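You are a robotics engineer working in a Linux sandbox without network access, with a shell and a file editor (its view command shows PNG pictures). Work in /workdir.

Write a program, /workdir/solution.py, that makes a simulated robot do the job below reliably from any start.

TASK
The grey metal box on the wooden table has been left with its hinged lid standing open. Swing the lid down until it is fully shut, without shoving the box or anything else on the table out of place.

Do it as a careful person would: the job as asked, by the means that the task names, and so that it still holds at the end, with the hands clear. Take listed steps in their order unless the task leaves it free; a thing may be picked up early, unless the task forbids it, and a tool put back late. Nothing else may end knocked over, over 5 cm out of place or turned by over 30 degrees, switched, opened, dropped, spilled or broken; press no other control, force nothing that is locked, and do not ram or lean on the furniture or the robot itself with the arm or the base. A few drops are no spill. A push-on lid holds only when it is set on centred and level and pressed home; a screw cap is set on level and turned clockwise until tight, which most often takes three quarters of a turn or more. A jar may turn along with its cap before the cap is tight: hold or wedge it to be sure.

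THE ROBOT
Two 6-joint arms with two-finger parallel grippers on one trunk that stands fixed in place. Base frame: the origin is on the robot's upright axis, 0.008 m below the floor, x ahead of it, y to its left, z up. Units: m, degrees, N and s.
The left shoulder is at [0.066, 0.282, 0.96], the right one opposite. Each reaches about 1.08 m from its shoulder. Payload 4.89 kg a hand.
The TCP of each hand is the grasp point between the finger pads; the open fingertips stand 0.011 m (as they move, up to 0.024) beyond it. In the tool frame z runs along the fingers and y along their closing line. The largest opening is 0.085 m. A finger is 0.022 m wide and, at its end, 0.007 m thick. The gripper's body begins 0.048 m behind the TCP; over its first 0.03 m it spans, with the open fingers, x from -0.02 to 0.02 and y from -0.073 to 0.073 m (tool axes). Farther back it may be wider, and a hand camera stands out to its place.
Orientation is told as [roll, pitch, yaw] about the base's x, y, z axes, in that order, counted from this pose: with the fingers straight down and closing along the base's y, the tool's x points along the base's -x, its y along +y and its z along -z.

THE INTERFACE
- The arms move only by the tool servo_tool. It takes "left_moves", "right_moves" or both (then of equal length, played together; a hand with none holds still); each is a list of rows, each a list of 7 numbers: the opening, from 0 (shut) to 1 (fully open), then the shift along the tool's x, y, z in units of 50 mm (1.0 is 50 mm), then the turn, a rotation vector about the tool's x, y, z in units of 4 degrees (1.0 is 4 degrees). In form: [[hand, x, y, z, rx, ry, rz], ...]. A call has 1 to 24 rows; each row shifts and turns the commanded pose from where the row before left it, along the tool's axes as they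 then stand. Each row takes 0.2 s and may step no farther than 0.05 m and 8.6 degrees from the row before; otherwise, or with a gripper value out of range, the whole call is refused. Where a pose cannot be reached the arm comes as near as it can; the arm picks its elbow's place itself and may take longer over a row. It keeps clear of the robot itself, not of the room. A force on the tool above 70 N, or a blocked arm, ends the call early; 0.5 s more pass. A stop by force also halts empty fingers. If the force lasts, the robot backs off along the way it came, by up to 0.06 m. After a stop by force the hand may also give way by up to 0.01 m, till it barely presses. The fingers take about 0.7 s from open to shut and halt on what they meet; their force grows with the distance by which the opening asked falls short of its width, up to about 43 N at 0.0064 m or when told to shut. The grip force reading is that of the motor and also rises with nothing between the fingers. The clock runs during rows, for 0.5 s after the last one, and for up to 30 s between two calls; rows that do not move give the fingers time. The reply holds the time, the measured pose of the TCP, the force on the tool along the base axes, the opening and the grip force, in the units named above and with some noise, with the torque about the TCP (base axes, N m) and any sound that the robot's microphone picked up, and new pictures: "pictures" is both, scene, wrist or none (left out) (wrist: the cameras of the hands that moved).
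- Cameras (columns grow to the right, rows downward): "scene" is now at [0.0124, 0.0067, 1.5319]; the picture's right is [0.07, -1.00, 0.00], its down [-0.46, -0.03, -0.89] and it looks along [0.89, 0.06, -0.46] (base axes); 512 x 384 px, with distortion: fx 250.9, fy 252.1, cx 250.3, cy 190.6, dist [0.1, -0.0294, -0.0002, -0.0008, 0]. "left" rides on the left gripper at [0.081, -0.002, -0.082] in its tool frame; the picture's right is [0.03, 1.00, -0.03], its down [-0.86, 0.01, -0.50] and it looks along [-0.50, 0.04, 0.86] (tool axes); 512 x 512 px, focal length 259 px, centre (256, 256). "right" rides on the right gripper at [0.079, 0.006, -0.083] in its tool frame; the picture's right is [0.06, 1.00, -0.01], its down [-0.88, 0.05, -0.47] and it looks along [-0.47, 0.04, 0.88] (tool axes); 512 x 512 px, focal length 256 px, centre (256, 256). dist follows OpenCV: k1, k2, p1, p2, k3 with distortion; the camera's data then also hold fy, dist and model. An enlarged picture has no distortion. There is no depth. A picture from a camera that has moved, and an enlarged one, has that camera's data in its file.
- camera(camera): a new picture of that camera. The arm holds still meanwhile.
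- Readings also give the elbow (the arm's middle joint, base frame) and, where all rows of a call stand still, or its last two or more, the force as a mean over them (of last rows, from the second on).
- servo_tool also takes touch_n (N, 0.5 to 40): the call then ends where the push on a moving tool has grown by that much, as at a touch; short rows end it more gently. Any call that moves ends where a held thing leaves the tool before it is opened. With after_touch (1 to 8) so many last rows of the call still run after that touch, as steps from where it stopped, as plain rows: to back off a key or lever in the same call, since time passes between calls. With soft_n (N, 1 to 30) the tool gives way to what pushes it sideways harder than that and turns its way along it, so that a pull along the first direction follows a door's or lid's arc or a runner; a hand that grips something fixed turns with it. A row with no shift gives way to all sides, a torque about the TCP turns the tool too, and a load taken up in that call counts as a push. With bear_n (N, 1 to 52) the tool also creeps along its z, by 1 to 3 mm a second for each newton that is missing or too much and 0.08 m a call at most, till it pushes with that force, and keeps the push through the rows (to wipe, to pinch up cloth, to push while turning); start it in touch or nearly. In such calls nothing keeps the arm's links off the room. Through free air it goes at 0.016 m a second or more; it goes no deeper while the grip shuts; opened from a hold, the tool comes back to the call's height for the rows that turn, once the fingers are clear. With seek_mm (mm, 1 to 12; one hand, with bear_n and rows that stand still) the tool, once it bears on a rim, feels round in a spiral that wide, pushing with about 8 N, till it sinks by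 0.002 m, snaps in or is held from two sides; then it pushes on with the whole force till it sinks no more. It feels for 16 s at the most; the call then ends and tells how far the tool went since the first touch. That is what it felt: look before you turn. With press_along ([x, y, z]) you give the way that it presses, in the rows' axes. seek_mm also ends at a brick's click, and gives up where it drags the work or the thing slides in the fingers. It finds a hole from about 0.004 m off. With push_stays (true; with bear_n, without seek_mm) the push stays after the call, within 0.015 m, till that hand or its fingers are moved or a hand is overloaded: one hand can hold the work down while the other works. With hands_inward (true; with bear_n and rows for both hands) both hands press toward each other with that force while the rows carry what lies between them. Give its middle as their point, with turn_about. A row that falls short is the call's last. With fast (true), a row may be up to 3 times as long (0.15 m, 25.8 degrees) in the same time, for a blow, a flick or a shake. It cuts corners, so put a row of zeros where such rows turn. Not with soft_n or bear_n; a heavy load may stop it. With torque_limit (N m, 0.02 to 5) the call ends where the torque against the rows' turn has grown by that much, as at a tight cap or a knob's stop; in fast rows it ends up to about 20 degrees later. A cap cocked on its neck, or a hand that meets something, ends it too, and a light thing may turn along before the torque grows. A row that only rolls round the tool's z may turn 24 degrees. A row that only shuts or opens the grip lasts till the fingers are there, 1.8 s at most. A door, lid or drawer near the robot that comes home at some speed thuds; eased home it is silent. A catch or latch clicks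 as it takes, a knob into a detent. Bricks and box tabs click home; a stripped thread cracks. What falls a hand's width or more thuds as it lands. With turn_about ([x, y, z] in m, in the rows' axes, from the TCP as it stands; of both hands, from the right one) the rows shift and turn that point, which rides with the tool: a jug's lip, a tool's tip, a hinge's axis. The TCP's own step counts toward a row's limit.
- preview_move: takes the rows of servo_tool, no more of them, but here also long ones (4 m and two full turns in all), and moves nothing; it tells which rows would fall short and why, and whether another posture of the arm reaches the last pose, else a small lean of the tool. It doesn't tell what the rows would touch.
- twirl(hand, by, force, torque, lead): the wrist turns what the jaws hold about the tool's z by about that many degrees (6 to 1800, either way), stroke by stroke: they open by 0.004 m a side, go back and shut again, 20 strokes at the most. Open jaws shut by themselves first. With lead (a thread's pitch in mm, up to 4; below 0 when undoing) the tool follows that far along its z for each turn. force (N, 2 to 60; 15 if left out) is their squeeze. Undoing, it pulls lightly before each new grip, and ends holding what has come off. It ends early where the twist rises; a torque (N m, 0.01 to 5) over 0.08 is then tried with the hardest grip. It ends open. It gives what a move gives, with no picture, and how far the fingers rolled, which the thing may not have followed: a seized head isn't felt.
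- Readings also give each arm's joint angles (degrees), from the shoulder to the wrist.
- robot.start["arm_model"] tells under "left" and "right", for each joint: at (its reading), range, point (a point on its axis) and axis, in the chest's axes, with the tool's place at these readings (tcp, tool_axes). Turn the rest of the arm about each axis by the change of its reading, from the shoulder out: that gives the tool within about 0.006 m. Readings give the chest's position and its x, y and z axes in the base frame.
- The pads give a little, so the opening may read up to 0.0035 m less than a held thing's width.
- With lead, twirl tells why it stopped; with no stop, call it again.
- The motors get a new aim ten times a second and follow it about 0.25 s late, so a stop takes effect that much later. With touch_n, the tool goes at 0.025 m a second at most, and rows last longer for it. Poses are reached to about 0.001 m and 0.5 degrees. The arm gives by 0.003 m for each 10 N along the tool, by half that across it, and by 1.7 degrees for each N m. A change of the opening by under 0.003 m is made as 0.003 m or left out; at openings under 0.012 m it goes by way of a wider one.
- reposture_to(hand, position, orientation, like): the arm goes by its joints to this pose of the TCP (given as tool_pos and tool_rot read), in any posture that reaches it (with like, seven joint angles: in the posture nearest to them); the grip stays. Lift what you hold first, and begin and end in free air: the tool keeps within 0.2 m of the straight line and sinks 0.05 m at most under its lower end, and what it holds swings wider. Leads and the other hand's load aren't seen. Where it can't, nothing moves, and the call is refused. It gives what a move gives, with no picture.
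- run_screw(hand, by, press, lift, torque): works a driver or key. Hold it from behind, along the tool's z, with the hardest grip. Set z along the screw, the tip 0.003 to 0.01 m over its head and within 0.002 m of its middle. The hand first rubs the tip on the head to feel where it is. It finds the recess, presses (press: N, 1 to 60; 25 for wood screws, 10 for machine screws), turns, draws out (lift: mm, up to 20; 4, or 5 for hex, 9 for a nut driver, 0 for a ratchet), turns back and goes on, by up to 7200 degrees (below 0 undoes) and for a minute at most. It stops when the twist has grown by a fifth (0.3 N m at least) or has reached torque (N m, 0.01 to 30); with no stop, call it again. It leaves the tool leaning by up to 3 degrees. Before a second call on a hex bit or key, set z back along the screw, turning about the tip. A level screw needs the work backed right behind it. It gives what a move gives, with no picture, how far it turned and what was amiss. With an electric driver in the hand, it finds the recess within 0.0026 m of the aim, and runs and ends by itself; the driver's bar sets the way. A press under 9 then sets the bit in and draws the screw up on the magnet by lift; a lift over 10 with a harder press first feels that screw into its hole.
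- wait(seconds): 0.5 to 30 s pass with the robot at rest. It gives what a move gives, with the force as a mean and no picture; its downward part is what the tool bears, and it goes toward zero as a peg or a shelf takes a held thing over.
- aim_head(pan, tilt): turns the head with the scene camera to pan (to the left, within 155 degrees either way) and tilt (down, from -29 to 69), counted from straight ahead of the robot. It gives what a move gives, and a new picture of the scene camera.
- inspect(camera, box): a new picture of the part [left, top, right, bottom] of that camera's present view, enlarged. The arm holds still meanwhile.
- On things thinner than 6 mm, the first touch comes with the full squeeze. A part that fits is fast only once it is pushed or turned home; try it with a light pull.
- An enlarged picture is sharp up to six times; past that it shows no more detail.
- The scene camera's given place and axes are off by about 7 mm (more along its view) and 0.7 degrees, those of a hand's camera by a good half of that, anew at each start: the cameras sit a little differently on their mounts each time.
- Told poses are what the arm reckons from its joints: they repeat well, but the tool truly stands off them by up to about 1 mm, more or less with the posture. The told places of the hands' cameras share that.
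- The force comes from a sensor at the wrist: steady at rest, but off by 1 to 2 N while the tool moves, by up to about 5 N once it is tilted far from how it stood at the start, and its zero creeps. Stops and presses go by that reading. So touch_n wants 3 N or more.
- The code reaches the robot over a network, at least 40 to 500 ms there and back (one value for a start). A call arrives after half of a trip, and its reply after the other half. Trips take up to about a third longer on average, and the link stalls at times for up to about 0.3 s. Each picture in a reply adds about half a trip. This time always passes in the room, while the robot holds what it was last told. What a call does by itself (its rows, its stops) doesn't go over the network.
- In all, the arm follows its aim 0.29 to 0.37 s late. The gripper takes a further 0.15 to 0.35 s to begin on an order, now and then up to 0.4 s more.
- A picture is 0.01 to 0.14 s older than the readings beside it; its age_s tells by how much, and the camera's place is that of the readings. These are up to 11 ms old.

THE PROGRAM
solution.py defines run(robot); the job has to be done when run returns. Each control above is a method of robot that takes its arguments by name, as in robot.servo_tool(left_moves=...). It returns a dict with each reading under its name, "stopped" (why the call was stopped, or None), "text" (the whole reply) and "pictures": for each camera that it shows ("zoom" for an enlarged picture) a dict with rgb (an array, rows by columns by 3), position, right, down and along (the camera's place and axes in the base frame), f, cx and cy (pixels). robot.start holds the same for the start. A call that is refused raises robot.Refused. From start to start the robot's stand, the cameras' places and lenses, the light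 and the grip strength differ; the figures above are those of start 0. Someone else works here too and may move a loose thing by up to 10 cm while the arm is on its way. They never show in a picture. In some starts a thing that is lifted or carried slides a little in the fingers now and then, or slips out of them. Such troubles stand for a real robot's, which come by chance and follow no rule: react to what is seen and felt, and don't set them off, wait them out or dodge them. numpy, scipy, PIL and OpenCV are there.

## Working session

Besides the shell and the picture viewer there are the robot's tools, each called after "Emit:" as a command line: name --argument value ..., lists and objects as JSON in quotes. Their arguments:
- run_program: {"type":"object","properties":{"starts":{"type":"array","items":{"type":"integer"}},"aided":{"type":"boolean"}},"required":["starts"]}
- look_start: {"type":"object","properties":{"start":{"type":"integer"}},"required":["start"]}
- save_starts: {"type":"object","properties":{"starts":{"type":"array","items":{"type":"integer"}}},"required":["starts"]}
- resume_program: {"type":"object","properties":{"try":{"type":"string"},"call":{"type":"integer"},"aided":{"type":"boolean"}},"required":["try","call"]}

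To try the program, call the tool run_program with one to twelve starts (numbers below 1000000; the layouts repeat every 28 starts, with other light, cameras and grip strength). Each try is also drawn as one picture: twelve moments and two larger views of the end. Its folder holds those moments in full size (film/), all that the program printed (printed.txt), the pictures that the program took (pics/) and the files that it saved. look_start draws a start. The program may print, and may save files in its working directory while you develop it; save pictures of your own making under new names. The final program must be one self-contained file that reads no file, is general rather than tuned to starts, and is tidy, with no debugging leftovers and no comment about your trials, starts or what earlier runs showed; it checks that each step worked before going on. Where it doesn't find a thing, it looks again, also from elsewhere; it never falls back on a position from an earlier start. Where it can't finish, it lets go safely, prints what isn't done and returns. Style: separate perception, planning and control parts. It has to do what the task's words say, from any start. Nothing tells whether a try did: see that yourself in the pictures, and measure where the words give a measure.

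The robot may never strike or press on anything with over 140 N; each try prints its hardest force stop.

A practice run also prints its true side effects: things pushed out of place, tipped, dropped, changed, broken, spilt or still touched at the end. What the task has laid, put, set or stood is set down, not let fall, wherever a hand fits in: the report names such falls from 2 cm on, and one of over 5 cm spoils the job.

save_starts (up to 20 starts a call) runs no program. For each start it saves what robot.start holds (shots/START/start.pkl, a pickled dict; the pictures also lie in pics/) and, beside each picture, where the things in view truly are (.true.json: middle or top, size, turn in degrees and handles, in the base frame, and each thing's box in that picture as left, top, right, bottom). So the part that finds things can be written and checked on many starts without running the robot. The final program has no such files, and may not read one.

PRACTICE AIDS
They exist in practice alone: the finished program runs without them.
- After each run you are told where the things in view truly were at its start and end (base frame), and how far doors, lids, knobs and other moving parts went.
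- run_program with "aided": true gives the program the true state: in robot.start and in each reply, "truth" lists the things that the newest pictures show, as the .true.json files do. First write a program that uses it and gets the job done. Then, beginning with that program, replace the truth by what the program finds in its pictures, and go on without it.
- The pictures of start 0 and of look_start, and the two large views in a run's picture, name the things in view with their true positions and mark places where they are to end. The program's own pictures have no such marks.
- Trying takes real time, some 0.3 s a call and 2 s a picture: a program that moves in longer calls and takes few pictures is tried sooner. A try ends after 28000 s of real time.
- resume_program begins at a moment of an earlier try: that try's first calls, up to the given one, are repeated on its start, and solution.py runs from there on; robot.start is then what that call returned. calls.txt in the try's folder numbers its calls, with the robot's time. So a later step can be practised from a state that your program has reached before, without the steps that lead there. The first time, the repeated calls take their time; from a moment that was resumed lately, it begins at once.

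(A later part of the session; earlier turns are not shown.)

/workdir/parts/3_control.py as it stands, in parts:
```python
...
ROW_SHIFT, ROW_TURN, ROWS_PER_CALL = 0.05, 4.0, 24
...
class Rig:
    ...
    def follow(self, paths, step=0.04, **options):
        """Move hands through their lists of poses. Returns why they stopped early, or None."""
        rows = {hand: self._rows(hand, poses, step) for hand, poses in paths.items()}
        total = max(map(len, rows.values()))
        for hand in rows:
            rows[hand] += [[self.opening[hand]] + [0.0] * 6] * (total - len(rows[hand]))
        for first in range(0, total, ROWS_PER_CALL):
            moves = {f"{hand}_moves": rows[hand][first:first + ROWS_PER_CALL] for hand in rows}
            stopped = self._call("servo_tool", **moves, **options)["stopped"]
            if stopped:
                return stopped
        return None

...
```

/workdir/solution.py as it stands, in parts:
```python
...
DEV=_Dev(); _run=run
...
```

Emit:
run_program --starts '[81,70,49,52,44,48]' --aided true

```text
start 81: the program ran to its end; ended at 78 s after 55 calls; force stops 0; side effects: none; picture: runs/018_start81/film.png
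truly, at the start (base frame, m): cash box lid middle [1.025, -0.034, 0.948], turned to 105.0 degrees (shut 0.0, open 105.0)
truly, at the end (base frame, m): cash box lid middle [0.888, -0.065, 0.886], turned to -0.0 degrees (shut 0.0, open 105.0)
truly, parts that move: cash box lid turns from 0 (shut) to 105 (open) degrees: 105 at the start, -0 to 105 on the way, -0 at the end
  recognise [0.968, -0.058, 0.854, 13.177, 103.68, 0.263, 0.18, 0.05, 0.024] [0.96]
FIT [0.98, -0.044, 0.861, 12.857, 104.605, 0.265, 0.179, 0.049, 0.024] [0.95 0.91 0.98 0.98 0.94 0.97] err [-0.4  0.7 -1.9]
3 right [1.0, -0.08, 44.61, 0.0, 40.0, 0.0]
  in place 105 [0.96 0.71]
  in place 105 [0.96 0.71]
FIT [0.98, -0.044, 0.861, 12.751, 104.824, 0.266, 0.179, 0.048, 0.024] [0.98 0.93 0.98 0.97 0.98 0.96 0.97 0.99 1.  ] err [-0.5  0.7 -1.9]
  in place 105 [0.92 0.88]
  in place 75 [0.93 0.86]
  57.7 [0.8207, -0.1614, 0.9113] [0.8, -0.5, 1.1]  click
  70.4 [0.8294, -0.0791, 0.9164] [0.7, 0.5, 1.9] stopped in row 24 (right hand): the force on the tool changed by as much as was asked; the commanded pose now  
  press True 0.007
  in place 0 [0.94 0.66 0.93]
The lid is shut and the hands are clear; the box stands where it stood.
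MOVED [-1.  0.  0.] [0. 0. 0.]

start 70: the program ran to its end; ended at 102 s after 57 calls; force stops 0; side effects: none; picture: runs/018_start70/film.png
truly, at the start (base frame, m): cash box lid middle [1.016, -0.027, 0.935], turned to 105.0 degrees (shut 0.0, open 105.0)
truly, at the end (base frame, m): cash box lid middle [0.878, 0.003, 0.873], turned to -0.0 degrees (shut 0.0, open 105.0)
truly, parts that move: cash box lid turns from 0 (shut) to 105 (open) degrees: 105 at the start, -0 to 105 on the way, -0 at the end
  recognise [0.96, -0.022, 0.852, -11.995, 103.107, 0.263, 0.179, 0.05, 0.024] [0.94642857]
FIT [0.972, -0.016, 0.847, -11.635, 104.656, 0.268, 0.181, 0.05, 0.024] [0.95 0.96 0.99 0.95 1.   0.98] err [-2.3  1.1 -2.9]
4 right [-1.0, -0.08, 49.66, 0.0, 40.0, 0.0]
  in place 105 [0.95 0.95]
  in place 105 [0.89 0.93]
FIT [0.972, -0.016, 0.847, -11.714, 104.608, 0.265, 0.179, 0.049, 0.024] [0.95 0.97 0.99 0.94 1.   0.98 0.88 0.98 0.89] err [-1.7  1.1 -2.5]
  in place 105 [0.84 0.88]
  in place 75 [0.93 0.92]
  74.7 [0.7775, -0.058, 0.8978] [0.4, 1.0, -1.5]  click
  87.4 [0.8167, 0.016, 0.9047] [0.2, 0.3, 1.2] stopped in row 24 (right hand): the force on the tool changed by as much as was asked; the commanded pose now  
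  press True 0.0094
  in place 0 [0.89 0.93 0.66]
The lid is shut and the hands are clear; the box stands where it stood.
MOVED [0. 0. 0.] [0. 0. 0.]

start 49: the program ran to its end; ended at 81 s after 57 calls; force stops 0; side effects: none; picture: runs/018_start49/film.png
truly, at the start (base frame, m): cash box lid middle [1.026, -0.095, 0.951], turned to 105.0 degrees (shut 0.0, open 105.0)
truly, at the end (base frame, m): cash box lid middle [0.904, -0.026, 0.89], turned to -0.0 degrees (shut 0.0, open 105.0)
truly, parts that move: cash box lid turns from 0 (shut) to 105 (open) degrees: 105 at the start, -0 to 105 on the way, -0 at the end
  recognise [1.024, -0.073, 0.856, -29.294, 102.858, 0.274, 0.186, 0.052, 0.025] [0.96071429]
FIT [0.986, -0.072, 0.865, -29.157, 104.865, 0.265, 0.178, 0.049, 0.024] [0.96 0.99 0.96 0.95 1.   0.98] err [-0.8  0.5 -1.9]
2 right [-1.0, -0.08, 54.87, 0.0, 40.0, 0.0]
  in place 105 [0.95 0.92]
  in place 105 [0.92 0.91]
FIT [0.986, -0.072, 0.865, -29.188, 105.099, 0.266, 0.179, 0.049, 0.024] [0.95 1.   0.96 0.94 1.   0.99 0.89 0.99 0.96] err [-0.7  0.6 -1.8]
  in place 105 [0.88 0.92]
  in place 74 [0.92 0.79]
  57.7 [0.7891, -0.0529, 0.9157] [0.5, 1.6, 0.2]  click
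  70.1 [0.8495, -0.0007, 0.9217] [0.5, 1.3, 1.2] stopped in row 24 (right hand): the force on the tool changed by as much as was asked; the commanded pose now  
  press True 0.0091
  in place 0 [0.95 0.91 0.84]
The lid is shut and the hands are clear; the box stands where it stood.
MOVED [0. 0. 0.] [0. 0. 0.]

start 52: the program ran to its end; ended at 106 s after 56 calls; force stops 0; side effects: none; picture: runs/018_start52/film.png
truly, at the start (base frame, m): cash box lid middle [1.009, 0.035, 0.927], turned to 105.0 degrees (shut 0.0, open 105.0)
truly, at the end (base frame, m): cash box lid middle [0.895, -0.023, 0.871], turned to -0.0 degrees (shut 0.0, open 105.0)
truly, parts that move: cash box lid turns from 0 (shut) to 105 (open) degrees: 105 at the start, -0 to 105 on the way, -0 at the end
  recognise [0.977, 0.027, 0.848, 27.975, 101.53, 0.24, 0.167, 0.047, 0.023] [0.94642857]
FIT [0.971, 0.017, 0.849, 27.298, 104.339, 0.241, 0.164, 0.044, 0.022] [0.98 1.   1.   0.98 1.   1.  ] err [-0.6  1.7 -1. ]
2 left [1.0, 0.07, 54.34, 0.0, 40.0, 0.0]
  in place 104 [0.98 0.95]
  in place 104 [0.92 0.95]
FIT [0.971, 0.017, 0.849, 27.273, 104.231, 0.24, 0.164, 0.044, 0.022] [0.98 1.   1.   0.98 1.   1.   0.94 0.98 0.93] err [-0.4  1.5 -0.7]
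  in place 104 [0.91 0.92]
  in place 74 [0.96 0.96]
  77.0 [0.7899, 0.0041, 0.9001] [-1.0, 1.0, -0.6]  click
  90.3 [0.8427, -0.0457, 0.9017] [0.0, 0.3, 2.1] stopped in row 24 (left hand): the force on the tool changed by as much as was asked; the commanded pose now l 
  press True 0.007
  in place 0 [0.8  0.94 0.83]
The lid is shut and the hands are clear; the box stands where it stood.
MOVED [0. 0. 0.] [0. 0. 0.]

start 44: the program ran to its end; ended at 104 s after 57 calls; force stops 0; side effects: none; picture: runs/018_start44/film.png
truly, at the start (base frame, m): cash box lid middle [0.982, -0.011, 0.943], turned to 105.0 degrees (shut 0.0, open 105.0)
truly, at the end (base frame, m): cash box lid middle [0.855, -0.058, 0.884], turned to -0.0 degrees (shut 0.0, open 105.0)
truly, parts that move: cash box lid turns from 0 (shut) to 105 (open) degrees: 105 at the start, -0 to 105 on the way, -0 at the end
  recognise [0.953, -0.013, 0.852, 20.73, 102.715, 0.255, 0.175, 0.049, 0.024] [0.92857143]
FIT [0.941, -0.026, 0.86, 20.758, 104.79, 0.255, 0.173, 0.047, 0.024] [0.97 0.98 0.99 0.97 1.   1.  ] err [-0.6 -0.7 -2.2]
6 left [1.0, 0.08, 54.79, 0.0, 40.0, 0.0]
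  in place 105 [0.99 0.94]
  in place 105 [0.92 0.94]
FIT [0.941, -0.027, 0.86, 20.6, 104.785, 0.253, 0.173, 0.047, 0.023] [0.98 0.99 0.98 0.98 1.   0.99 0.92 0.96 0.95] err [-0.7 -1.1 -2.4]
  in place 105 [0.91 0.93]
  in place 74 [0.99 0.93]
  75.8 [0.7505, -0.0161, 0.9103] [-0.3, 1.1, -0.9]  click
  89.4 [0.8004, -0.0745, 0.9158] [0.0, 0.4, 0.2] stopped in row 24 (left hand): the force on the tool changed by as much as was asked; the commanded pose now l 
  press True 0.0091
  in place 0 [0.77 0.77 0.98]
The lid is shut and the hands are clear; the box stands where it stood.
MOVED [-1.  0.  0.] [0. 0. 0.]

start 48: the program ran to its end; ended at 84 s after 57 calls; force stops 0; side effects: none; picture: runs/018_start48/film.png
truly, at the start (base frame, m): cash box lid middle [0.983, 0.027, 0.93], turned to 105.0 degrees (shut 0.0, open 105.0)
truly, at the end (base frame, m): cash box lid middle [0.88, -0.054, 0.873], turned to -0.0 degrees (shut 0.0, open 105.0)
truly, parts that move: cash box lid turns from 0 (shut) to 105 (open) degrees: 105 at the start, -0 to 105 on the way, -0 at the end
  recognise [0.903, 0.0, 0.849, 38.294, 105.188, 0.237, 0.162, 0.045, 0.022] [1.]
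FIT [0.948, -0.0, 0.851, 38.171, 104.031, 0.245, 0.168, 0.044, 0.023] [0.99 0.98 0.97 1.   0.99 1.  ] err [ 1.1  0.5 -0.5]
6 left [1.0, 0.07, 59.03, 0.0, 40.0, 0.0]
  in place 104 [0.99 0.97]
  in place 104 [0.99 0.97]
FIT [0.948, -0.0, 0.85, 38.195, 104.23, 0.246, 0.168, 0.044, 0.023] [0.99 0.98 1.   1.   0.99 1.   0.99 1.   0.92] err [ 0.5  0.2 -0.7]
  in place 104 [0.91 0.97]
  in place 74 [0.96 0.97]
  60.2 [0.7692, -0.0477, 0.9011] [1.6, 2.1, 1.0]  click
  72.4 [0.8293, -0.0884, 0.9039] [0.5, -0.5, 2.3] stopped in row 24 (left hand): the force on the tool changed by as much as was asked; the commanded pose now l 
  press True 0.0076
  in place 0 [1.   0.86 0.86]
The lid is shut and the hands are clear; the box stands where it stood.
MOVED [0. 0. 0.] [0. 0. 0.]
```

```bash
cd /workdir && python - <<'E'
def sub(path,old,new):
    s=open(path).read(); assert s.count(old)==1,(path,old,s.count(old)); open(path,'w').write(s.replace(old,new))
sub('parts/3_control.py','''        for first in range(0, total, ROWS_PER_CALL):
            moves = {f"{hand}_moves": rows[hand][first:first + ROWS_PER_CALL] for hand in rows}''','''        for part in np.array_split(range(total), 1 + (total - 1) // ROWS_PER_CALL):
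            moves = {f"{hand}_moves": [rows[hand][index] for index in part] for hand in rows}''')
E
cat > dev/final.sh <<'E'
cd /workdir; cat parts/*.py | grep -v '# DEV$' > solution.py
E
sh dev/final.sh; python -c "import solution"; grep -n "DEV\|open(" solution.py; awk 'length>120{print FILENAME": "FNR": "length}' solution.py; wc -l solution.py; python - <<'E'
import ast,re
s=open('/workdir/solution.py').read()
for n in ast.walk(ast.parse(s)):
    names=[n.name] if isinstance(n,(ast.FunctionDef,ast.ClassDef)) else [n.id] if isinstance(n,ast.Name) and isinstance(n.ctx,ast.Store) else [a.asname or a.name for a in n.names] if isinstance(n,(ast.Import,ast.ImportFrom)) else []
    for k in names:
        if len(re.findall(r'\b'+k+r'\b',s))<2: print('unused',k)
E
sed -n '/^# Planning/,/^class Lookout/p' solution.py
```

```text
solution.py: 689: 122
966 solution.py
unused run
# Planning
# ======================================================================================

HALF_OPENING = 0.0425
OPEN_TIP, SHUT_TIP = 0.011, 0.024  # fingertips beyond the TCP
FINGER_HALF_WIDTH, FINGER_THICKNESS = 0.011, 0.007
PALM_DEPTH, PALM_HALF_WIDTH = 0.048, 0.02  # the gripper's body, behind and beside the TCP
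LID_CROWN = 0.007  # the lid's top stands this much proud of its walls
MID_PAD = 0.021  # from the fingertip
WRIST_CLEARANCE = 0.16  # of the wrist's axes over the table, to pass above things on it


@dataclass(frozen=True)
class Pose:
    position: np.ndarray
    axes: np.ndarray  # columns: the tool's x, y and z

    def shifted(self, offset):
        return Pose(self.position + offset, self.axes)

    def backed(self, distance):
        return self.shifted(-distance * self.axes[:, 2])


class Arm:
    """Closed-form kinematics of one arm, in the posture that it starts in."""

    def __init__(self, start, hand):
        model = start["arm_model"][hand]
        chest, chest_axes = np.array(start["chest position"]), np.array(start["chest axes"])
        points, tcp = (chest + np.array(model[key]) @ chest_axes for key in ("point", "tcp"))
        axes = np.array(model["axis"]) @ chest_axes
        fingers = np.array(model["tool_axes"][2]) @ chest_axes
        wrist = points[5] + axes[5] * ((tcp - points[5]) @ axes[5])
        self.shoulder = points[0]
        self.span = sum(np.linalg.norm(np.cross(points[b] - points[a], axes[1])) for a, b in ((1, 3), (3, 4)))
        self.side_offset = (wrist - self.shoulder) @ axes[1]
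        self.wrist_offset = (wrist - points[4]) @ unit(np.cross(fingers, axes[1]))
        self.hand_length = np.linalg.norm(tcp - wrist)
        self.roll_limit = model["range"][6][1]

    def _wrist(self, position, fingers):
        """The wrist's centre, the normal of the arm's plane and the wrist's middle axis."""
        centre = position - self.hand_length * fingers
        x, y, _ = centre - self.shoulder
        heading = np.arctan2(y, x) - np.arcsin(np.clip(self.side_offset / np.hypot(x, y), -1, 1))
        normal = np.array([-np.sin(heading), np.cos(heading), 0.0])
        return centre, normal, unit(np.cross(fingers, normal))

    def roll(self, pose):
        axis = self._wrist(pose.position, pose.axes[:, 2])[2]
        return np.degrees(np.arctan2(axis @ pose.axes[:, 1], -axis @ pose.axes[:, 0]))

    def pose(self, position, fingers, roll):
        axis = self._wrist(position, fingers)[2]
        x = -axis * cos(roll) - np.cross(fingers, axis) * sin(roll)
        return Pose(position, np.c_[x, np.cross(fingers, x), fingers])

    def spare_reach(self, pose, table_height):
        """How much reach is left at this pose; negative where it can't or shouldn't be taken."""
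        centre, normal, axis = self._wrist(pose.position, pose.axes[:, 2])
        forearm_end = centre - self.wrist_offset * axis - self.side_offset * normal
        if (abs(self.roll(pose)) > self.roll_limit - 8 or abs(normal @ pose.axes[:, 2]) > cos(30)
                or min(centre[2], forearm_end[2]) < table_height + WRIST_CLEARANCE):
            return -1.0
        return self.span - np.linalg.norm(forearm_end - self.shoulder)

    def within_reach(self, pose, table_height, spare=0.015):
        """A pose in free air, drawn level toward the shoulder by what the reach lacks."""
        toward = unit((self.shoulder - pose.position) * [1, 1, 0])
        options = [pose.shifted(shift * toward) for shift in np.arange(0.0, 0.12, 0.005)]
        return next((option for option in options if self.spare_reach(option, table_height) > spare), pose)

    def line(self, start, end, step=0.03, turn=6.0):
        """Poses along a straight line on which the last joint turns evenly, within its range."""
        rolls = self.roll(start), self.roll(end)
        swing = np.degrees(np.arccos(np.clip(start.axes[:, 2] @ end.axes[:, 2], -1, 1)))
        count = 1 + int(max(np.linalg.norm(end.position - start.position) / step,
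                            np.hypot(swing, rolls[1] - rolls[0]) / turn))
        return [self.pose(blend(start.position, end.position, share),
                          unit(blend(start.axes[:, 2], end.axes[:, 2], share)), blend(*rolls, share))
                for share in np.arange(1, count + 1) / count]


def blend(start, end, share):
    return start + (end - start) * share


def viewing_pose(arm, hand, target, offset, roll):
    """The hand at `offset` from the target and pointing at it, both mirrored for the right hand."""
    offset = np.multiply(offset, [1, HANDS[hand], 1])
    return arm.pose(target + offset, unit(-offset), roll * HANDS[hand])


def leaning_axes(box, elevation, lean, camera_side):
    """Tool axes with the jaws square to the hinge.

    Seen along the hinge the hand stands like a lid open by `elevation`; out of that plane
    it leans by `lean`. `camera_side` is the end of the hinge that its camera points to.
    """
    outward, along, normal = box.axes(elevation)
    z = -(outward * cos(lean) + along * sin(lean))
    y = camera_side * normal
    return np.c_[np.cross(y, z), y, z]


def tipping_angle(box):
    """An opening just past the lid's balance point, from where it sinks by its own weight."""
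    balance = np.degrees(np.arctan2(box.length / 2, box.thickness))
    return min(balance - 2.0, box.angle - 10.0)


@dataclass(frozen=True)
class Swing:
    """A way to lower the lid between the open jaws, without clamping it.

    The outer pad draws the lid over its balance point, the inner pad then carries it down.
    """
    hand: str
    camera_side: float
    place: float  # along the free edge, from its middle
    first_elevation: float
    first_lean: float
    last_elevation: float
    last_lean: float

    def _pose(self, box, angle, elevation, progress, pad, overlap, gap=0.0):
        """The outer (1) or inner (-1) pad at the free edge, its tip `overlap` past it."""
        axes = leaning_axes(box, elevation, blend(self.first_lean, self.last_lean, progress), self.camera_side)
        edge = box.point([box.length, self.place, box.thickness + LID_CROWN if pad > 0 else 0.0], angle)
        to_middle = -pad * (HALF_OPENING - gap) * box.axes(elevation)[2]
        return Pose(edge + (overlap - OPEN_TIP) * axes[:, 2] + to_middle, axes)

    def overlap(self, box):
        """How far the outer fingertip may pass the free edge while the lid's rim clears the palm."""
        rim = ((box.thickness + LID_CROWN) * sin(box.angle - self.first_elevation)
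               + PALM_HALF_WIDTH * abs(sin(self.first_lean))) / cos(self.first_lean)
        return min(0.026, OPEN_TIP + PALM_DEPTH - rim - 0.005)

    def hook_depth(self, box):
        """How far down the lid's back the outer fingertip reaches at first."""
        past_edge = self.overlap(box) * cos(self.first_lean) + FINGER_HALF_WIDTH * abs(sin(self.first_lean))
        return past_edge * cos(box.angle - self.first_elevation)

    def entry(self, box):
        return self._pose(box, box.angle, self.first_elevation, 0.0, 1, self.overlap(box), gap=0.012)

    def stand_off(self, arm, box, distance):
        return arm.within_reach(self.entry(box).backed(distance), box.foot)

    def enter(self, box):
        """Along the fingers and over the free edge, slowly at the end."""
        return [self.entry(box).backed(distance) for distance in (0.045, 0.012, 0.009, 0.006, 0.004, 0.002, 0.0)]

    def draw(self, box, count=11):
        """At first the pad creeps outward, so that its friction helps rather than wedges the lid.

        The hand ends square to the lid's arc: the tipping rim lands on the inner pad and can't hook behind it.
        """
        tipping = tipping_angle(box)
        return [self._pose(box, blend(box.angle, tipping, share), blend(self.first_elevation, tipping - 6.0, share),
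                           0.3 * share, 1, blend(self.overlap(box) - 0.008 * share, MID_PAD, share ** 2))
                for share in np.linspace(0, 1, count)]

    def lower(self, box, count=16):
        """In ever shorter steps, down to where the inner finger just clears the rim."""
        tipping, overlap = tipping_angle(box), 0.016
        under = ((overlap * cos(self.last_lean) + FINGER_HALF_WIDTH * abs(sin(self.last_lean)))
                 * sin(self.last_elevation) + FINGER_THICKNESS * cos(self.last_elevation))
        last = np.degrees(np.arcsin((under + 0.005) / box.length))
        return [self._pose(box, blend(tipping - 22.0, last, share), blend(tipping - 8.0, self.last_elevation, share),
                           blend(0.35, 1, share), -1, blend(MID_PAD, overlap, share))
                for share in sin(np.linspace(0, 90, count))]

    def exit(self, box):
        """Level and away from the hinge: the lid slides down the sloping pad onto its rim."""
        return self.lower(box, 2)[-1].shifted(0.035 * box.axes(0.0)[0])


def best_swing(arm, box, hand, camera_side, place):
    """The cheapest reachable swing at this place, with its cost; None where there is none.

    Meeting the lid squarely, with reach to spare, is cheap. The hand only leans the way that raises its camera.
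    """
    def spare(poses):
        return min(arm.spare_reach(pose, box.foot) for pose in poses)

    entries = {}
    for slant, lean in product(range(15, 66, 5), range(0, 41, 10)):
        swing = Swing(hand, camera_side, place, max(box.angle - slant, 40), -camera_side * lean, 0, 0)
        room, depth = spare([swing.entry(box), swing.enter(box)[0]]), swing.hook_depth(box)
        if room > 0.004 and depth > 0.009 and swing.overlap(box) > 0.014:
            entries[swing] = slant + 0.3 * lean + 0.15 / room + 0.5 / depth
    if not entries:
        return None
    entry, swings = min(entries, key=entries.get), {}
    for elevation, lean in product((40, 50), (0, 15, 30)):
        swing = replace(entry, last_elevation=elevation, last_lean=-camera_side * lean)
        if spare([*swing.draw(box, 6), *swing.lower(box, 4), swing.exit(box)]) > 0.004:
            toward_shoulder = unit(arm.shoulder - box.hinge) @ -swing.exit(box).axes[:, 2]
            swings[swing] = entries[entry] + 0.5 * elevation + 0.1 * lean - 15 * toward_shoulder
    return min(swings.items(), key=itemgetter(1), default=None)


def plan_swings(arms, box):
    """The reachable swings, best first. They keep clear of the handle in the lid's middle."""
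    options = [best_swing(arms[hand], box, hand, camera_side, share * box.width)
               for hand, camera_side, share in product(HANDS, (1, -1), (0.3, -0.3))]
    return [swing for swing, _ in sorted(filter(None, options), key=itemgetter(1))]


def plan_press(arm, box, near_pose):
    """Poses of the shut fingers from above the lid's front, along its arc, to past shut."""
    def poses(axes):
        angles = np.linspace(box.angle + 12.0, -10.0, 3 + int(max(box.angle, 0) / 5))
        return [Pose(box.point([box.length - 0.025, 0.0, box.thickness + LID_CROWN], angle), axes).backed(SHUT_TIP)
                for angle in angles]

    options = [leaning_axes(box, elevation, lean, side)
               for elevation, lean, side in product((90, 80, 70, 60), range(-30, 31, 10), (1, -1))]
    options.sort(key=lambda axes: axes[2, 2] - 0.01 * np.trace(axes.T @ near_pose.axes))
    for axes in options:
        if all(arm.spare_reach(pose, box.foot) > 0.03 for pose in poses(axes)):
            return poses(axes)
    return None


# ======================================================================================
# Control
# ======================================================================================

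ROW_SHIFT, ROW_TURN, ROWS_PER_CALL = 0.05, 4.0, 24
FINGERS_DOWN = np.diag([-1.0, 1.0, -1.0])
HEAD_AIMS = ((0, 33), (25, 38), (-25, 38), (0, 55))  # pan, tilt
NEAR_VIEW, FAR_VIEW = (-0.26, 0.24, 0.35), (-0.38, 0.42, 0.36)  # of a hand, from the box
VIEW_ROLLS = (40, -120)  # views at two rolls cancel the error of a hand camera's mount
SHUT_ANGLE = 2.0  # the least opening that the cameras tell from none
LATCHED_ANGLE = 8.0  # a smaller reading does not outweigh the click of the catch
PRESS_ANGLE = 60.0  # a lid that is less open is pushed down from above
ATTEMPTS = 5


class Trouble(Exception):
    """A step did not work."""


class Rig:
    """The robot in terms of poses and views."""

    def __init__(self, robot):
        self.robot = robot
        self.arms = {hand: Arm(robot.start, hand) for hand in HANDS}
        self.readings = robot.start
        self.opening = dict.fromkeys(HANDS, 1.0)
        self.clicked = False

    def pose(self, hand):
        turn = Rotation.from_euler("xyz", self.readings[f"{hand}_tool_rot"], degrees=True)
        return Pose(np.array(self.readings[f"{hand}_tool_pos"], float), turn.as_matrix() @ FINGERS_DOWN)

    def _rows(self, hand, poses, step):
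        rows, last = [], self.pose(hand)
        for pose in poses:
            shift = pose.position - last.position
            turn = Rotation.from_matrix(last.axes.T @ pose.axes).as_rotvec(degrees=True)
            count = 1 + int(max(np.linalg.norm(shift) / step, np.linalg.norm(turn) / 8.0))
            for done in range(count):
                axes = last.axes @ Rotation.from_rotvec(turn * done / count, degrees=True).as_matrix()
                rows.append(np.r_[self.opening[hand], shift @ axes / count / ROW_SHIFT, turn / count / ROW_TURN].tolist())
            last = pose
        return rows

    def _call(self, control, **arguments):
        reply = getattr(self.robot, control)(**arguments)
        self.readings = {**self.readings, **reply}
        self.clicked |= "click" in str(reply.get("heard", ""))
        return reply

    def follow(self, paths, step=0.04, **options):
        """Move hands through their lists of poses. Returns why they stopped early, or None."""
        rows = {hand: self._rows(hand, poses, step) for hand, poses in paths.items()}
        total = max(map(len, rows.values()))
        for hand in rows:
            rows[hand] += [[self.opening[hand]] + [0.0] * 6] * (total - len(rows[hand]))
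        for part in np.array_split(range(total), 1 + (total - 1) // ROWS_PER_CALL):
            moves = {f"{hand}_moves": [rows[hand][index] for index in part] for hand in rows}
            stopped = self._call("servo_tool", **moves, **options)["stopped"]
            if stopped:
                return stopped
        return None

    def distance(self, hand, pose):
        return np.linalg.norm(self.pose(hand).position - pose.position)

    def travel(self, targets):
        """Move hands through free air, and check that they arrive."""
        stopped = self.follow({hand: self.arms[hand].line(self.pose(hand), pose) + [pose]
                               for hand, pose in targets.items()})
        for hand, pose in targets.items():
            if stopped or self.distance(hand, pose) > 0.015:
                raise Trouble(f"the {hand} hand did not get where it was sent ({stopped or 'it fell short'})")

    def feel_along(self, hand, poses, force, relief=np.zeros(3), tries=1):
        """Go slowly through the poses. At a touch, shift the rest by `relief` and go on.

        Returns the whole shift, or None where the way stayed blocked.
        """
        for touches in range(tries):
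            if not self.follow({hand: poses}, step=0.008, touch_n=force):
                return touches * relief if self.distance(hand, poses[-1]) < 0.008 else None
            nearest = int(np.argmin([self.distance(hand, pose) for pose in poses]))
            poses = [pose.shifted(relief) for pose in poses[min(nearest + 1, len(poses) - 1):]]
        return None

    def rest(self, seconds):
        self._call("wait", seconds=seconds)

    def aim_head(self, pan, tilt):
        return View("scene", self._call("aim_head", pan=pan, tilt=tilt)["pictures"]["scene"])

    def view(self, camera):
        return View(camera, self._call("camera", camera=camera)["pictures"][camera])

    def close_view(self, camera, point, radius=0.25):
        """An enlarged view round a point; the whole view where the point lies outside it."""
        wide = self.view(camera)
        pixel, half = wide.project(point), radius * wide.scale_at(point)
        if not wide.contains(pixel, 10):
            return wide
        corners = np.clip([pixel - half, pixel + half], 0, wide.shape[::-1]).astype(int)
        return View(camera, self._call("inspect", camera=camera, box=corners.ravel().tolist())["pictures"]["zoom"])


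def other_hand(hand):
    return "right" if hand == "left" else "left"


class Lookout:
```

```bash
cd /workdir && python - <<'E'
def sub(path,old,new):
    s=open(path).read(); assert s.count(old)==1,(path,old,s.count(old)); open(path,'w').write(s.replace(old,new))
sub('parts/3_control.py','''                rows.append(np.r_[self.opening[hand], shift @ axes / count / ROW_SHIFT, turn / count / ROW_TURN].tolist())
''','''                move = np.r_[shift @ axes / ROW_SHIFT, turn / ROW_TURN] / count
                rows.append([self.opening[hand], *move.tolist()])
''')
import numpy as np
r=np.random.default_rng(1)
for _ in range(2): print([int(28*r.integers(4,35000)+k) for k in range(28)])
E
sh dev/final.sh; python -c "import solution"
```

```text
[463764, 501621, 740070, 931451, 34248, 141377, 806490, 929663, 244336, 305657, 851658, 414915, 267776, 811173, 251930, 401087, 630996, 538653, 84130, 27123, 848308, 738465, 821150, 527431, 801216, 323229, 443686, 772687]
[121520, 297193, 122026, 444475, 957352, 131437, 375710, 395115, 885788, 199481, 492278, 257135, 19528, 735377, 60886, 274891, 488336, 475541, 114706, 961119, 734152, 942445, 90378, 710327, 287360, 530457, 906442, 271459]
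```

Emit:
run_program --starts '[112,113,114,115,116,117,118,119,120,121,122,123]'

```text
start 112: the program ran to its end; ended at 81 s after 55 calls; force stops 0; side effects: none; picture: runs/019_start112/film.png
truly, at the start (base frame, m): cash box lid middle [0.99, 0.024, 0.936], turned to 105.0 degrees (shut 0.0, open 105.0)
truly, at the end (base frame, m): cash box lid middle [0.879, 0.084, 0.881], turned to -0.0 degrees (shut 0.0, open 105.0)
truly, parts that move: cash box lid turns from 0 (shut) to 105 (open) degrees: 105 at the start, -0 to 105 on the way, -0 at the end
The lid is shut and the hands are clear; the box stands where it stood.

start 113: the program ran to its end; ended at 96 s after 56 calls; force stops 0; side effects: none; picture: runs/019_start113/film.png
truly, at the start (base frame, m): cash box lid middle [0.975, 0.178, 0.935], turned to 105.0 degrees (shut 0.0, open 105.0)
truly, at the end (base frame, m): cash box lid middle [0.881, 0.084, 0.877], turned to -0.0 degrees (shut 0.0, open 105.0)
truly, parts that move: cash box lid turns from 0 (shut) to 105 (open) degrees: 105 at the start, -0 to 105 on the way, -0 at the end
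The lid is shut and the hands are clear; the box stands where it stood.

start 114: the program ran to its end; ended at 98 s after 55 calls; force stops 0; side effects: none; picture: runs/019_start114/film.png
truly, at the start (base frame, m): cash box lid middle [0.983, 0.073, 0.923], turned to 105.0 degrees (shut 0.0, open 105.0)
truly, at the end (base frame, m): cash box lid middle [0.86, 0.036, 0.867], turned to -0.0 degrees (shut 0.0, open 105.0); potato middle [0.809, 0.392, 0.831], turned 60.0 degrees
truly, parts that move: cash box lid turns from 0 (shut) to 105 (open) degrees: 105 at the start, -0 to 105 on the way, -0 at the end
The lid is shut and the hands are clear; the box stands where it stood.

start 115: the program ran to its end; ended at 93 s after 55 calls; force stops 0; side effects: none; picture: runs/019_start115/film.png
truly, at the start (base frame, m): cash box lid middle [0.952, 0.062, 0.934], turned to 105.0 degrees (shut 0.0, open 105.0)
truly, at the end (base frame, m): cash box lid middle [0.848, -0.006, 0.88], turned to -0.0 degrees (shut 0.0, open 105.0)
truly, parts that move: cash box lid turns from 0 (shut) to 105 (open) degrees: 105 at the start, -0 to 105 on the way, -0 at the end
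The lid is shut and the hands are clear; the box stands where it stood.

start 116: the program ran to its end; ended at 92 s after 58 calls; force stops 0; side effects: none; picture: runs/019_start116/film.png
truly, at the start (base frame, m): cash box lid middle [0.904, -0.16, 0.933], turned to 105.0 degrees (shut 0.0, open 105.0)
truly, at the end (base frame, m): cash box lid middle [0.846, -0.031, 0.872], turned to -0.0 degrees (shut 0.0, open 105.0)
truly, parts that move: cash box lid turns from 0 (shut) to 105 (open) degrees: 105 at the start, -0 to 105 on the way, -0 at the end
The lid is shut and the hands are clear; the box stands where it stood.

start 117: the program ran to its end; ended at 86 s after 58 calls; force stops 0; side effects: none; picture: runs/019_start117/film.png
truly, at the start (base frame, m): cash box lid middle [0.916, -0.149, 0.942], turned to 105.0 degrees (shut 0.0, open 105.0)
truly, at the end (base frame, m): cash box lid middle [0.849, -0.027, 0.882], turned to -0.0 degrees (shut 0.0, open 105.0)
truly, parts that move: cash box lid turns from 0 (shut) to 105 (open) degrees: 105 at the start, -0 to 105 on the way, -0 at the end
The lid is shut and the hands are clear; the box stands where it stood.

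start 118: the program ran to its end; ended at 100 s after 56 calls; force stops 0; side effects: none; picture: runs/019_start118/film.png
truly, at the start (base frame, m): cash box lid middle [0.952, 0.0, 0.93], turned to 105.0 degrees (shut 0.0, open 105.0)
truly, at the end (base frame, m): cash box lid middle [0.817, -0.026, 0.87], turned to -0.0 degrees (shut 0.0, open 105.0)
truly, parts that move: cash box lid turns from 0 (shut) to 105 (open) degrees: 105 at the start, -0 to 105 on the way, -0 at the end
The lid is shut and the hands are clear; the box stands where it stood.

start 119: the program ran to its end; ended at 86 s after 55 calls; force stops 0; side effects: none; picture: runs/019_start119/film.png
truly, at the start (base frame, m): cash box lid middle [0.943, 0.107, 0.935], turned to 105.0 degrees (shut 0.0, open 105.0); potato middle [0.782, 0.316, 0.834], turned 157.0 degrees
truly, at the end (base frame, m): cash box lid middle [0.869, 0.002, 0.879], turned to -0.0 degrees (shut 0.0, open 105.0); potato middle [0.782, 0.316, 0.834], turned 157.0 degrees
truly, parts that move: cash box lid turns from 0 (shut) to 105 (open) degrees: 105 at the start, -0 to 105 on the way, -0 at the end
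The lid is shut and the hands are clear; the box stands where it stood.

start 120: the program ran to its end; ended at 76 s after 56 calls; force stops 0; side effects: none; picture: runs/019_start120/film.png
truly, at the start (base frame, m): cash box lid middle [0.956, 0.098, 0.929], turned to 105.0 degrees (shut 0.0, open 105.0); potato middle [0.832, 0.368, 0.827], turned 141.0 degrees; potato middle [0.902, 0.305, 0.836], turned -38.0 degrees; potato middle [0.921, 0.46, 0.835], turned 73.0 degrees
truly, at the end (base frame, m): cash box lid middle [0.883, -0.009, 0.873], turned to -0.0 degrees (shut 0.0, open 105.0); potato middle [0.832, 0.368, 0.827], turned 141.0 degrees
truly, parts that move: cash box lid turns from 0 (shut) to 105 (open) degrees: 105 at the start, -0 to 105 on the way, -0 at the end
The lid is shut and the hands are clear; the box stands where it stood.

start 121: the program ran to its end; ended at 74 s after 55 calls; force stops 0; side effects: none; picture: runs/019_start121/film.png
truly, at the start (base frame, m): cash box lid middle [0.987, 0.171, 0.921], turned to 105.0 degrees (shut 0.0, open 105.0)
truly, at the end (base frame, m): cash box lid middle [0.863, 0.144, 0.866], turned to -0.0 degrees (shut 0.0, open 105.0)
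truly, parts that move: cash box lid turns from 0 (shut) to 105 (open) degrees: 105 at the start, -0 to 105 on the way, -0 at the end
The lid is shut and the hands are clear; the box stands where it stood.

start 122: the program ran to its end; ended at 89 s after 56 calls; force stops 0; side effects: none; picture: runs/019_start122/film.png
truly, at the start (base frame, m): cash box lid middle [0.969, -0.068, 0.928], turned to 105.0 degrees (shut 0.0, open 105.0)
truly, at the end (base frame, m): cash box lid middle [0.837, -0.079, 0.87], turned to -0.0 degrees (shut 0.0, open 105.0); potato middle [0.809, 0.259, 0.823], turned 155.0 degrees
truly, parts that move: cash box lid turns from 0 (shut) to 105 (open) degrees: 105 at the start, -0 to 105 on the way, -0 at the end
The lid is shut and the hands are clear; the box stands where it stood.

start 123: the program ran to its end; ended at 79 s after 56 calls; force stops 0; side effects: none; picture: runs/019_start123/film.png
truly, at the start (base frame, m): cash box lid middle [0.991, 0.144, 0.945], turned to 105.0 degrees (shut 0.0, open 105.0)
truly, at the end (base frame, m): cash box lid middle [0.869, 0.074, 0.884], turned to -0.0 degrees (shut 0.0, open 105.0)
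truly, parts that move: cash box lid turns from 0 (shut) to 105 (open) degrees: 105 at the start, -0 to 105 on the way, -0 at the end
The lid is shut and the hands are clear; the box stands where it stood.
```

```bash
cd /workdir && wc -l solution.py && md5sum solution.py && (cat parts/*.py | grep -v '# DEV$' | md5sum) && ls runs | tail -15
```

```text
967 solution.py
47fb62f05044b42a8d318423981981c8  solution.py
47fb62f05044b42a8d318423981981c8  -
018_start52
018_start70
018_start81
019_start112
019_start113
019_start114
019_start115
019_start116
019_start117
019_start118
019_start119
019_start120
019_start121
019_start122
019_start123
```

Emit:
run_program --starts '[267776,811173,251930,401087,630996,538653,84130,27123]'

```text
start 267776: the program ran to its end; ended at 89 s after 56 calls; force stops 0; side effects: none; picture: runs/020_start267776/film.png
truly, at the start (base frame, m): cash box lid middle [0.99, 0.044, 0.931], turned to 105.0 degrees (shut 0.0, open 105.0)
truly, at the end (base frame, m): cash box lid middle [0.86, 0.011, 0.873], turned to -0.0 degrees (shut 0.0, open 105.0); potato middle [0.84, 0.376, 0.833], turned 145.0 degrees
truly, parts that move: cash box lid turns from 0 (shut) to 105 (open) degrees: 105 at the start, -0 to 105 on the way, -0 at the end
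The lid is shut and the hands are clear; the box stands where it stood.

start 811173: the program ran to its end; ended at 77 s after 56 calls; force stops 0; side effects: none; picture: runs/020_start811173/film.png
truly, at the start (base frame, m): cash box lid middle [1.0, 0.177, 0.94], turned to 105.0 degrees (shut 0.0, open 105.0)
truly, at the end (base frame, m): cash box lid middle [0.871, 0.135, 0.881], turned to -0.0 degrees (shut 0.0, open 105.0); potato middle [0.808, 0.395, 0.832], turned 178.0 degrees; potato middle [0.824, 0.522, 0.84], turned 110.0 degrees
truly, parts that move: cash box lid turns from 0 (shut) to 105 (open) degrees: 105 at the start, -0 to 105 on the way, -0 at the end
The lid is shut and the hands are clear; the box stands where it stood.

start 251930: the program ran to its end; ended at 81 s after 56 calls; force stops 0; side effects: none; picture: runs/020_start251930/film.png
truly, at the start (base frame, m): cash box lid middle [1.016, -0.027, 0.935], turned to 105.0 degrees (shut 0.0, open 105.0)
truly, at the end (base frame, m): cash box lid middle [0.879, 0.003, 0.873], turned to -0.0 degrees (shut 0.0, open 105.0)
truly, parts that move: cash box lid turns from 0 (shut) to 105 (open) degrees: 105 at the start, -0 to 105 on the way, -0 at the end
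The lid is shut and the hands are clear; the box stands where it stood.

start 401087: the program ran to its end; ended at 77 s after 55 calls; force stops 0; side effects: none; picture: runs/020_start401087/film.png
truly, at the start (base frame, m): cash box lid middle [0.986, 0.054, 0.925], turned to 105.0 degrees (shut 0.0, open 105.0)
truly, at the end (base frame, m): cash box lid middle [0.863, 0.035, 0.87], turned to -0.0 degrees (shut 0.0, open 105.0)
truly, parts that move: cash box lid turns from 0 (shut) to 105 (open) degrees: 105 at the start, -0 to 105 on the way, -0 at the end
The lid is shut and the hands are clear; the box stands where it stood.

start 630996: the program ran to its end; ended at 77 s after 56 calls; force stops 0; side effects: none; picture: runs/020_start630996/film.png
truly, at the start (base frame, m): cash box lid middle [0.982, -0.011, 0.943], turned to 105.0 degrees (shut 0.0, open 105.0)
truly, at the end (base frame, m): cash box lid middle [0.855, -0.058, 0.884], turned to -0.0 degrees (shut 0.0, open 105.0)
truly, parts that move: cash box lid turns from 0 (shut) to 105 (open) degrees: 105 at the start, -0 to 105 on the way, -0 at the end
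The lid is shut and the hands are clear; the box stands where it stood.

start 538653: the program ran to its end; ended at 85 s after 55 calls; force stops 0; side effects: none; picture: runs/020_start538653/film.png
truly, at the start (base frame, m): cash box lid middle [0.95, 0.119, 0.925], turned to 105.0 degrees (shut 0.0, open 105.0)
truly, at the end (base frame, m): cash box lid middle [0.833, 0.077, 0.871], turned to -0.0 degrees (shut 0.0, open 105.0)
truly, parts that move: cash box lid turns from 0 (shut) to 105 (open) degrees: 105 at the start, -0 to 105 on the way, -0 at the end
The lid is shut and the hands are clear; the box stands where it stood.

start 84130: the program ran to its end; ended at 76 s after 56 calls; force stops 0; side effects: none; picture: runs/020_start84130/film.png
truly, at the start (base frame, m): cash box lid middle [1.025, -0.138, 0.945], turned to 105.0 degrees (shut 0.0, open 105.0)
truly, at the end (base frame, m): cash box lid middle [0.892, -0.122, 0.887], turned to -0.0 degrees (shut 0.0, open 105.0)
truly, parts that move: cash box lid turns from 0 (shut) to 105 (open) degrees: 105 at the start, -0 to 105 on the way, -0 at the end
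The lid is shut and the hands are clear; the box stands where it stood.

start 27123: the program ran to its end; ended at 93 s after 55 calls; force stops 0; side effects: none; picture: runs/020_start27123/film.png
truly, at the start (base frame, m): cash box lid middle [0.995, 0.043, 0.937], turned to 105.0 degrees (shut 0.0, open 105.0)
truly, at the end (base frame, m): cash box lid middle [0.87, 0.053, 0.882], turned to -0.0 degrees (shut 0.0, open 105.0)
truly, parts that move: cash box lid turns from 0 (shut) to 105 (open) degrees: 105 at the start, -0 to 105 on the way, -0 at the end
The lid is shut and the hands are clear; the box stands where it stood.
```

Emit:
run_program --starts '[848308,738465,821150,527431,801216,323229,443686,772687]'

```text
start 848308: the program ran to its end; ended at 84 s after 56 calls; force stops 0; side effects: none; picture: runs/021_start848308/film.png
truly, at the start (base frame, m): cash box lid middle [0.983, 0.027, 0.93], turned to 105.0 degrees (shut 0.0, open 105.0)
truly, at the end (base frame, m): cash box lid middle [0.88, -0.054, 0.873], turned to -0.0 degrees (shut 0.0, open 105.0)
truly, parts that move: cash box lid turns from 0 (shut) to 105 (open) degrees: 105 at the start, -0 to 105 on the way, -0 at the end
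The lid is shut and the hands are clear; the box stands where it stood.

start 738465: the program ran to its end; ended at 80 s after 56 calls; force stops 0; side effects: none; picture: runs/021_start738465/film.png
truly, at the start (base frame, m): cash box lid middle [1.026, -0.095, 0.951], turned to 105.0 degrees (shut 0.0, open 105.0)
truly, at the end (base frame, m): cash box lid middle [0.904, -0.027, 0.89], turned to -0.0 degrees (shut 0.0, open 105.0)
truly, parts that move: cash box lid turns from 0 (shut) to 105 (open) degrees: 105 at the start, -0 to 105 on the way, -0 at the end
The lid is shut and the hands are clear; the box stands where it stood.

start 821150: the program ran to its end; ended at 102 s after 56 calls; force stops 0; side effects: none; picture: runs/021_start821150/film.png
truly, at the start (base frame, m): cash box lid middle [0.975, 0.024, 0.941], turned to 105.0 degrees (shut 0.0, open 105.0)
truly, at the end (base frame, m): cash box lid middle [0.843, -0.033, 0.879], turned to -0.0 degrees (shut 0.0, open 105.0)
truly, parts that move: cash box lid turns from 0 (shut) to 105 (open) degrees: 105 at the start, -0 to 105 on the way, -0 at the end
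The lid is shut and the hands are clear; the box stands where it stood.

start 527431: the program ran to its end; ended at 74 s after 55 calls; force stops 0; side effects: none; picture: runs/021_start527431/film.png
truly, at the start (base frame, m): cash box lid middle [0.955, 0.009, 0.924], turned to 105.0 degrees (shut 0.0, open 105.0)
truly, at the end (base frame, m): cash box lid middle [0.841, 0.058, 0.871], turned to -0.0 degrees (shut 0.0, open 105.0); potato middle [0.764, 0.42, 0.828], turned 153.0 degrees
truly, parts that move: cash box lid turns from 0 (shut) to 105 (open) degrees: 105 at the start, -0 to 105 on the way, -0 at the end
The lid is shut and the hands are clear; the box stands where it stood.

start 801216: the program ran to its end; ended at 70 s after 55 calls; force stops 0; side effects: none; picture: runs/021_start801216/film.png
truly, at the start (base frame, m): cash box lid middle [1.009, 0.035, 0.927], turned to 105.0 degrees (shut 0.0, open 105.0)
truly, at the end (base frame, m): cash box lid middle [0.895, -0.023, 0.871], turned to -0.0 degrees (shut 0.0, open 105.0)
truly, parts that move: cash box lid turns from 0 (shut) to 105 (open) degrees: 105 at the start, -0 to 105 on the way, -0 at the end
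The lid is shut and the hands are clear; the box stands where it stood.

start 323229: the program ran to its end; ended at 86 s after 56 calls; force stops 0; side effects: none; picture: runs/021_start323229/film.png
truly, at the start (base frame, m): cash box lid middle [1.025, -0.034, 0.948], turned to 105.0 degrees (shut 0.0, open 105.0)
truly, at the end (base frame, m): cash box lid middle [0.888, -0.065, 0.886], turned to -0.0 degrees (shut 0.0, open 105.0)
truly, parts that move: cash box lid turns from 0 (shut) to 105 (open) degrees: 105 at the start, -0 to 105 on the way, -0 at the end
The lid is shut and the hands are clear; the box stands where it stood.

start 443686: the program ran to its end; ended at 80 s after 56 calls; force stops 0; side effects: none; picture: runs/021_start443686/film.png
truly, at the start (base frame, m): cash box lid middle [0.957, -0.106, 0.944], turned to 105.0 degrees (shut 0.0, open 105.0); potato middle [0.821, 0.342, 0.843], turned 62.0 degrees
truly, at the end (base frame, m): cash box lid middle [0.861, -0.007, 0.884], turned to -0.0 degrees (shut 0.0, open 105.0)
truly, parts that move: cash box lid turns from 0 (shut) to 105 (open) degrees: 105 at the start, -0 to 105 on the way, -0 at the end
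The lid is shut and the hands are clear; the box stands where it stood.

start 772687: the program ran to its end; ended at 95 s after 56 calls; force stops 0; side effects: none; picture: runs/021_start772687/film.png
truly, at the start (base frame, m): cash box lid middle [0.91, -0.061, 0.919], turned to 105.0 degrees (shut 0.0, open 105.0)
truly, at the end (base frame, m): cash box lid middle [0.845, 0.046, 0.865], turned to -0.0 degrees (shut 0.0, open 105.0)
truly, parts that move: cash box lid turns from 0 (shut) to 105 (open) degrees: 105 at the start, -0 to 105 on the way, -0 at the end
The lid is shut and the hands are clear; the box stands where it stood.
```

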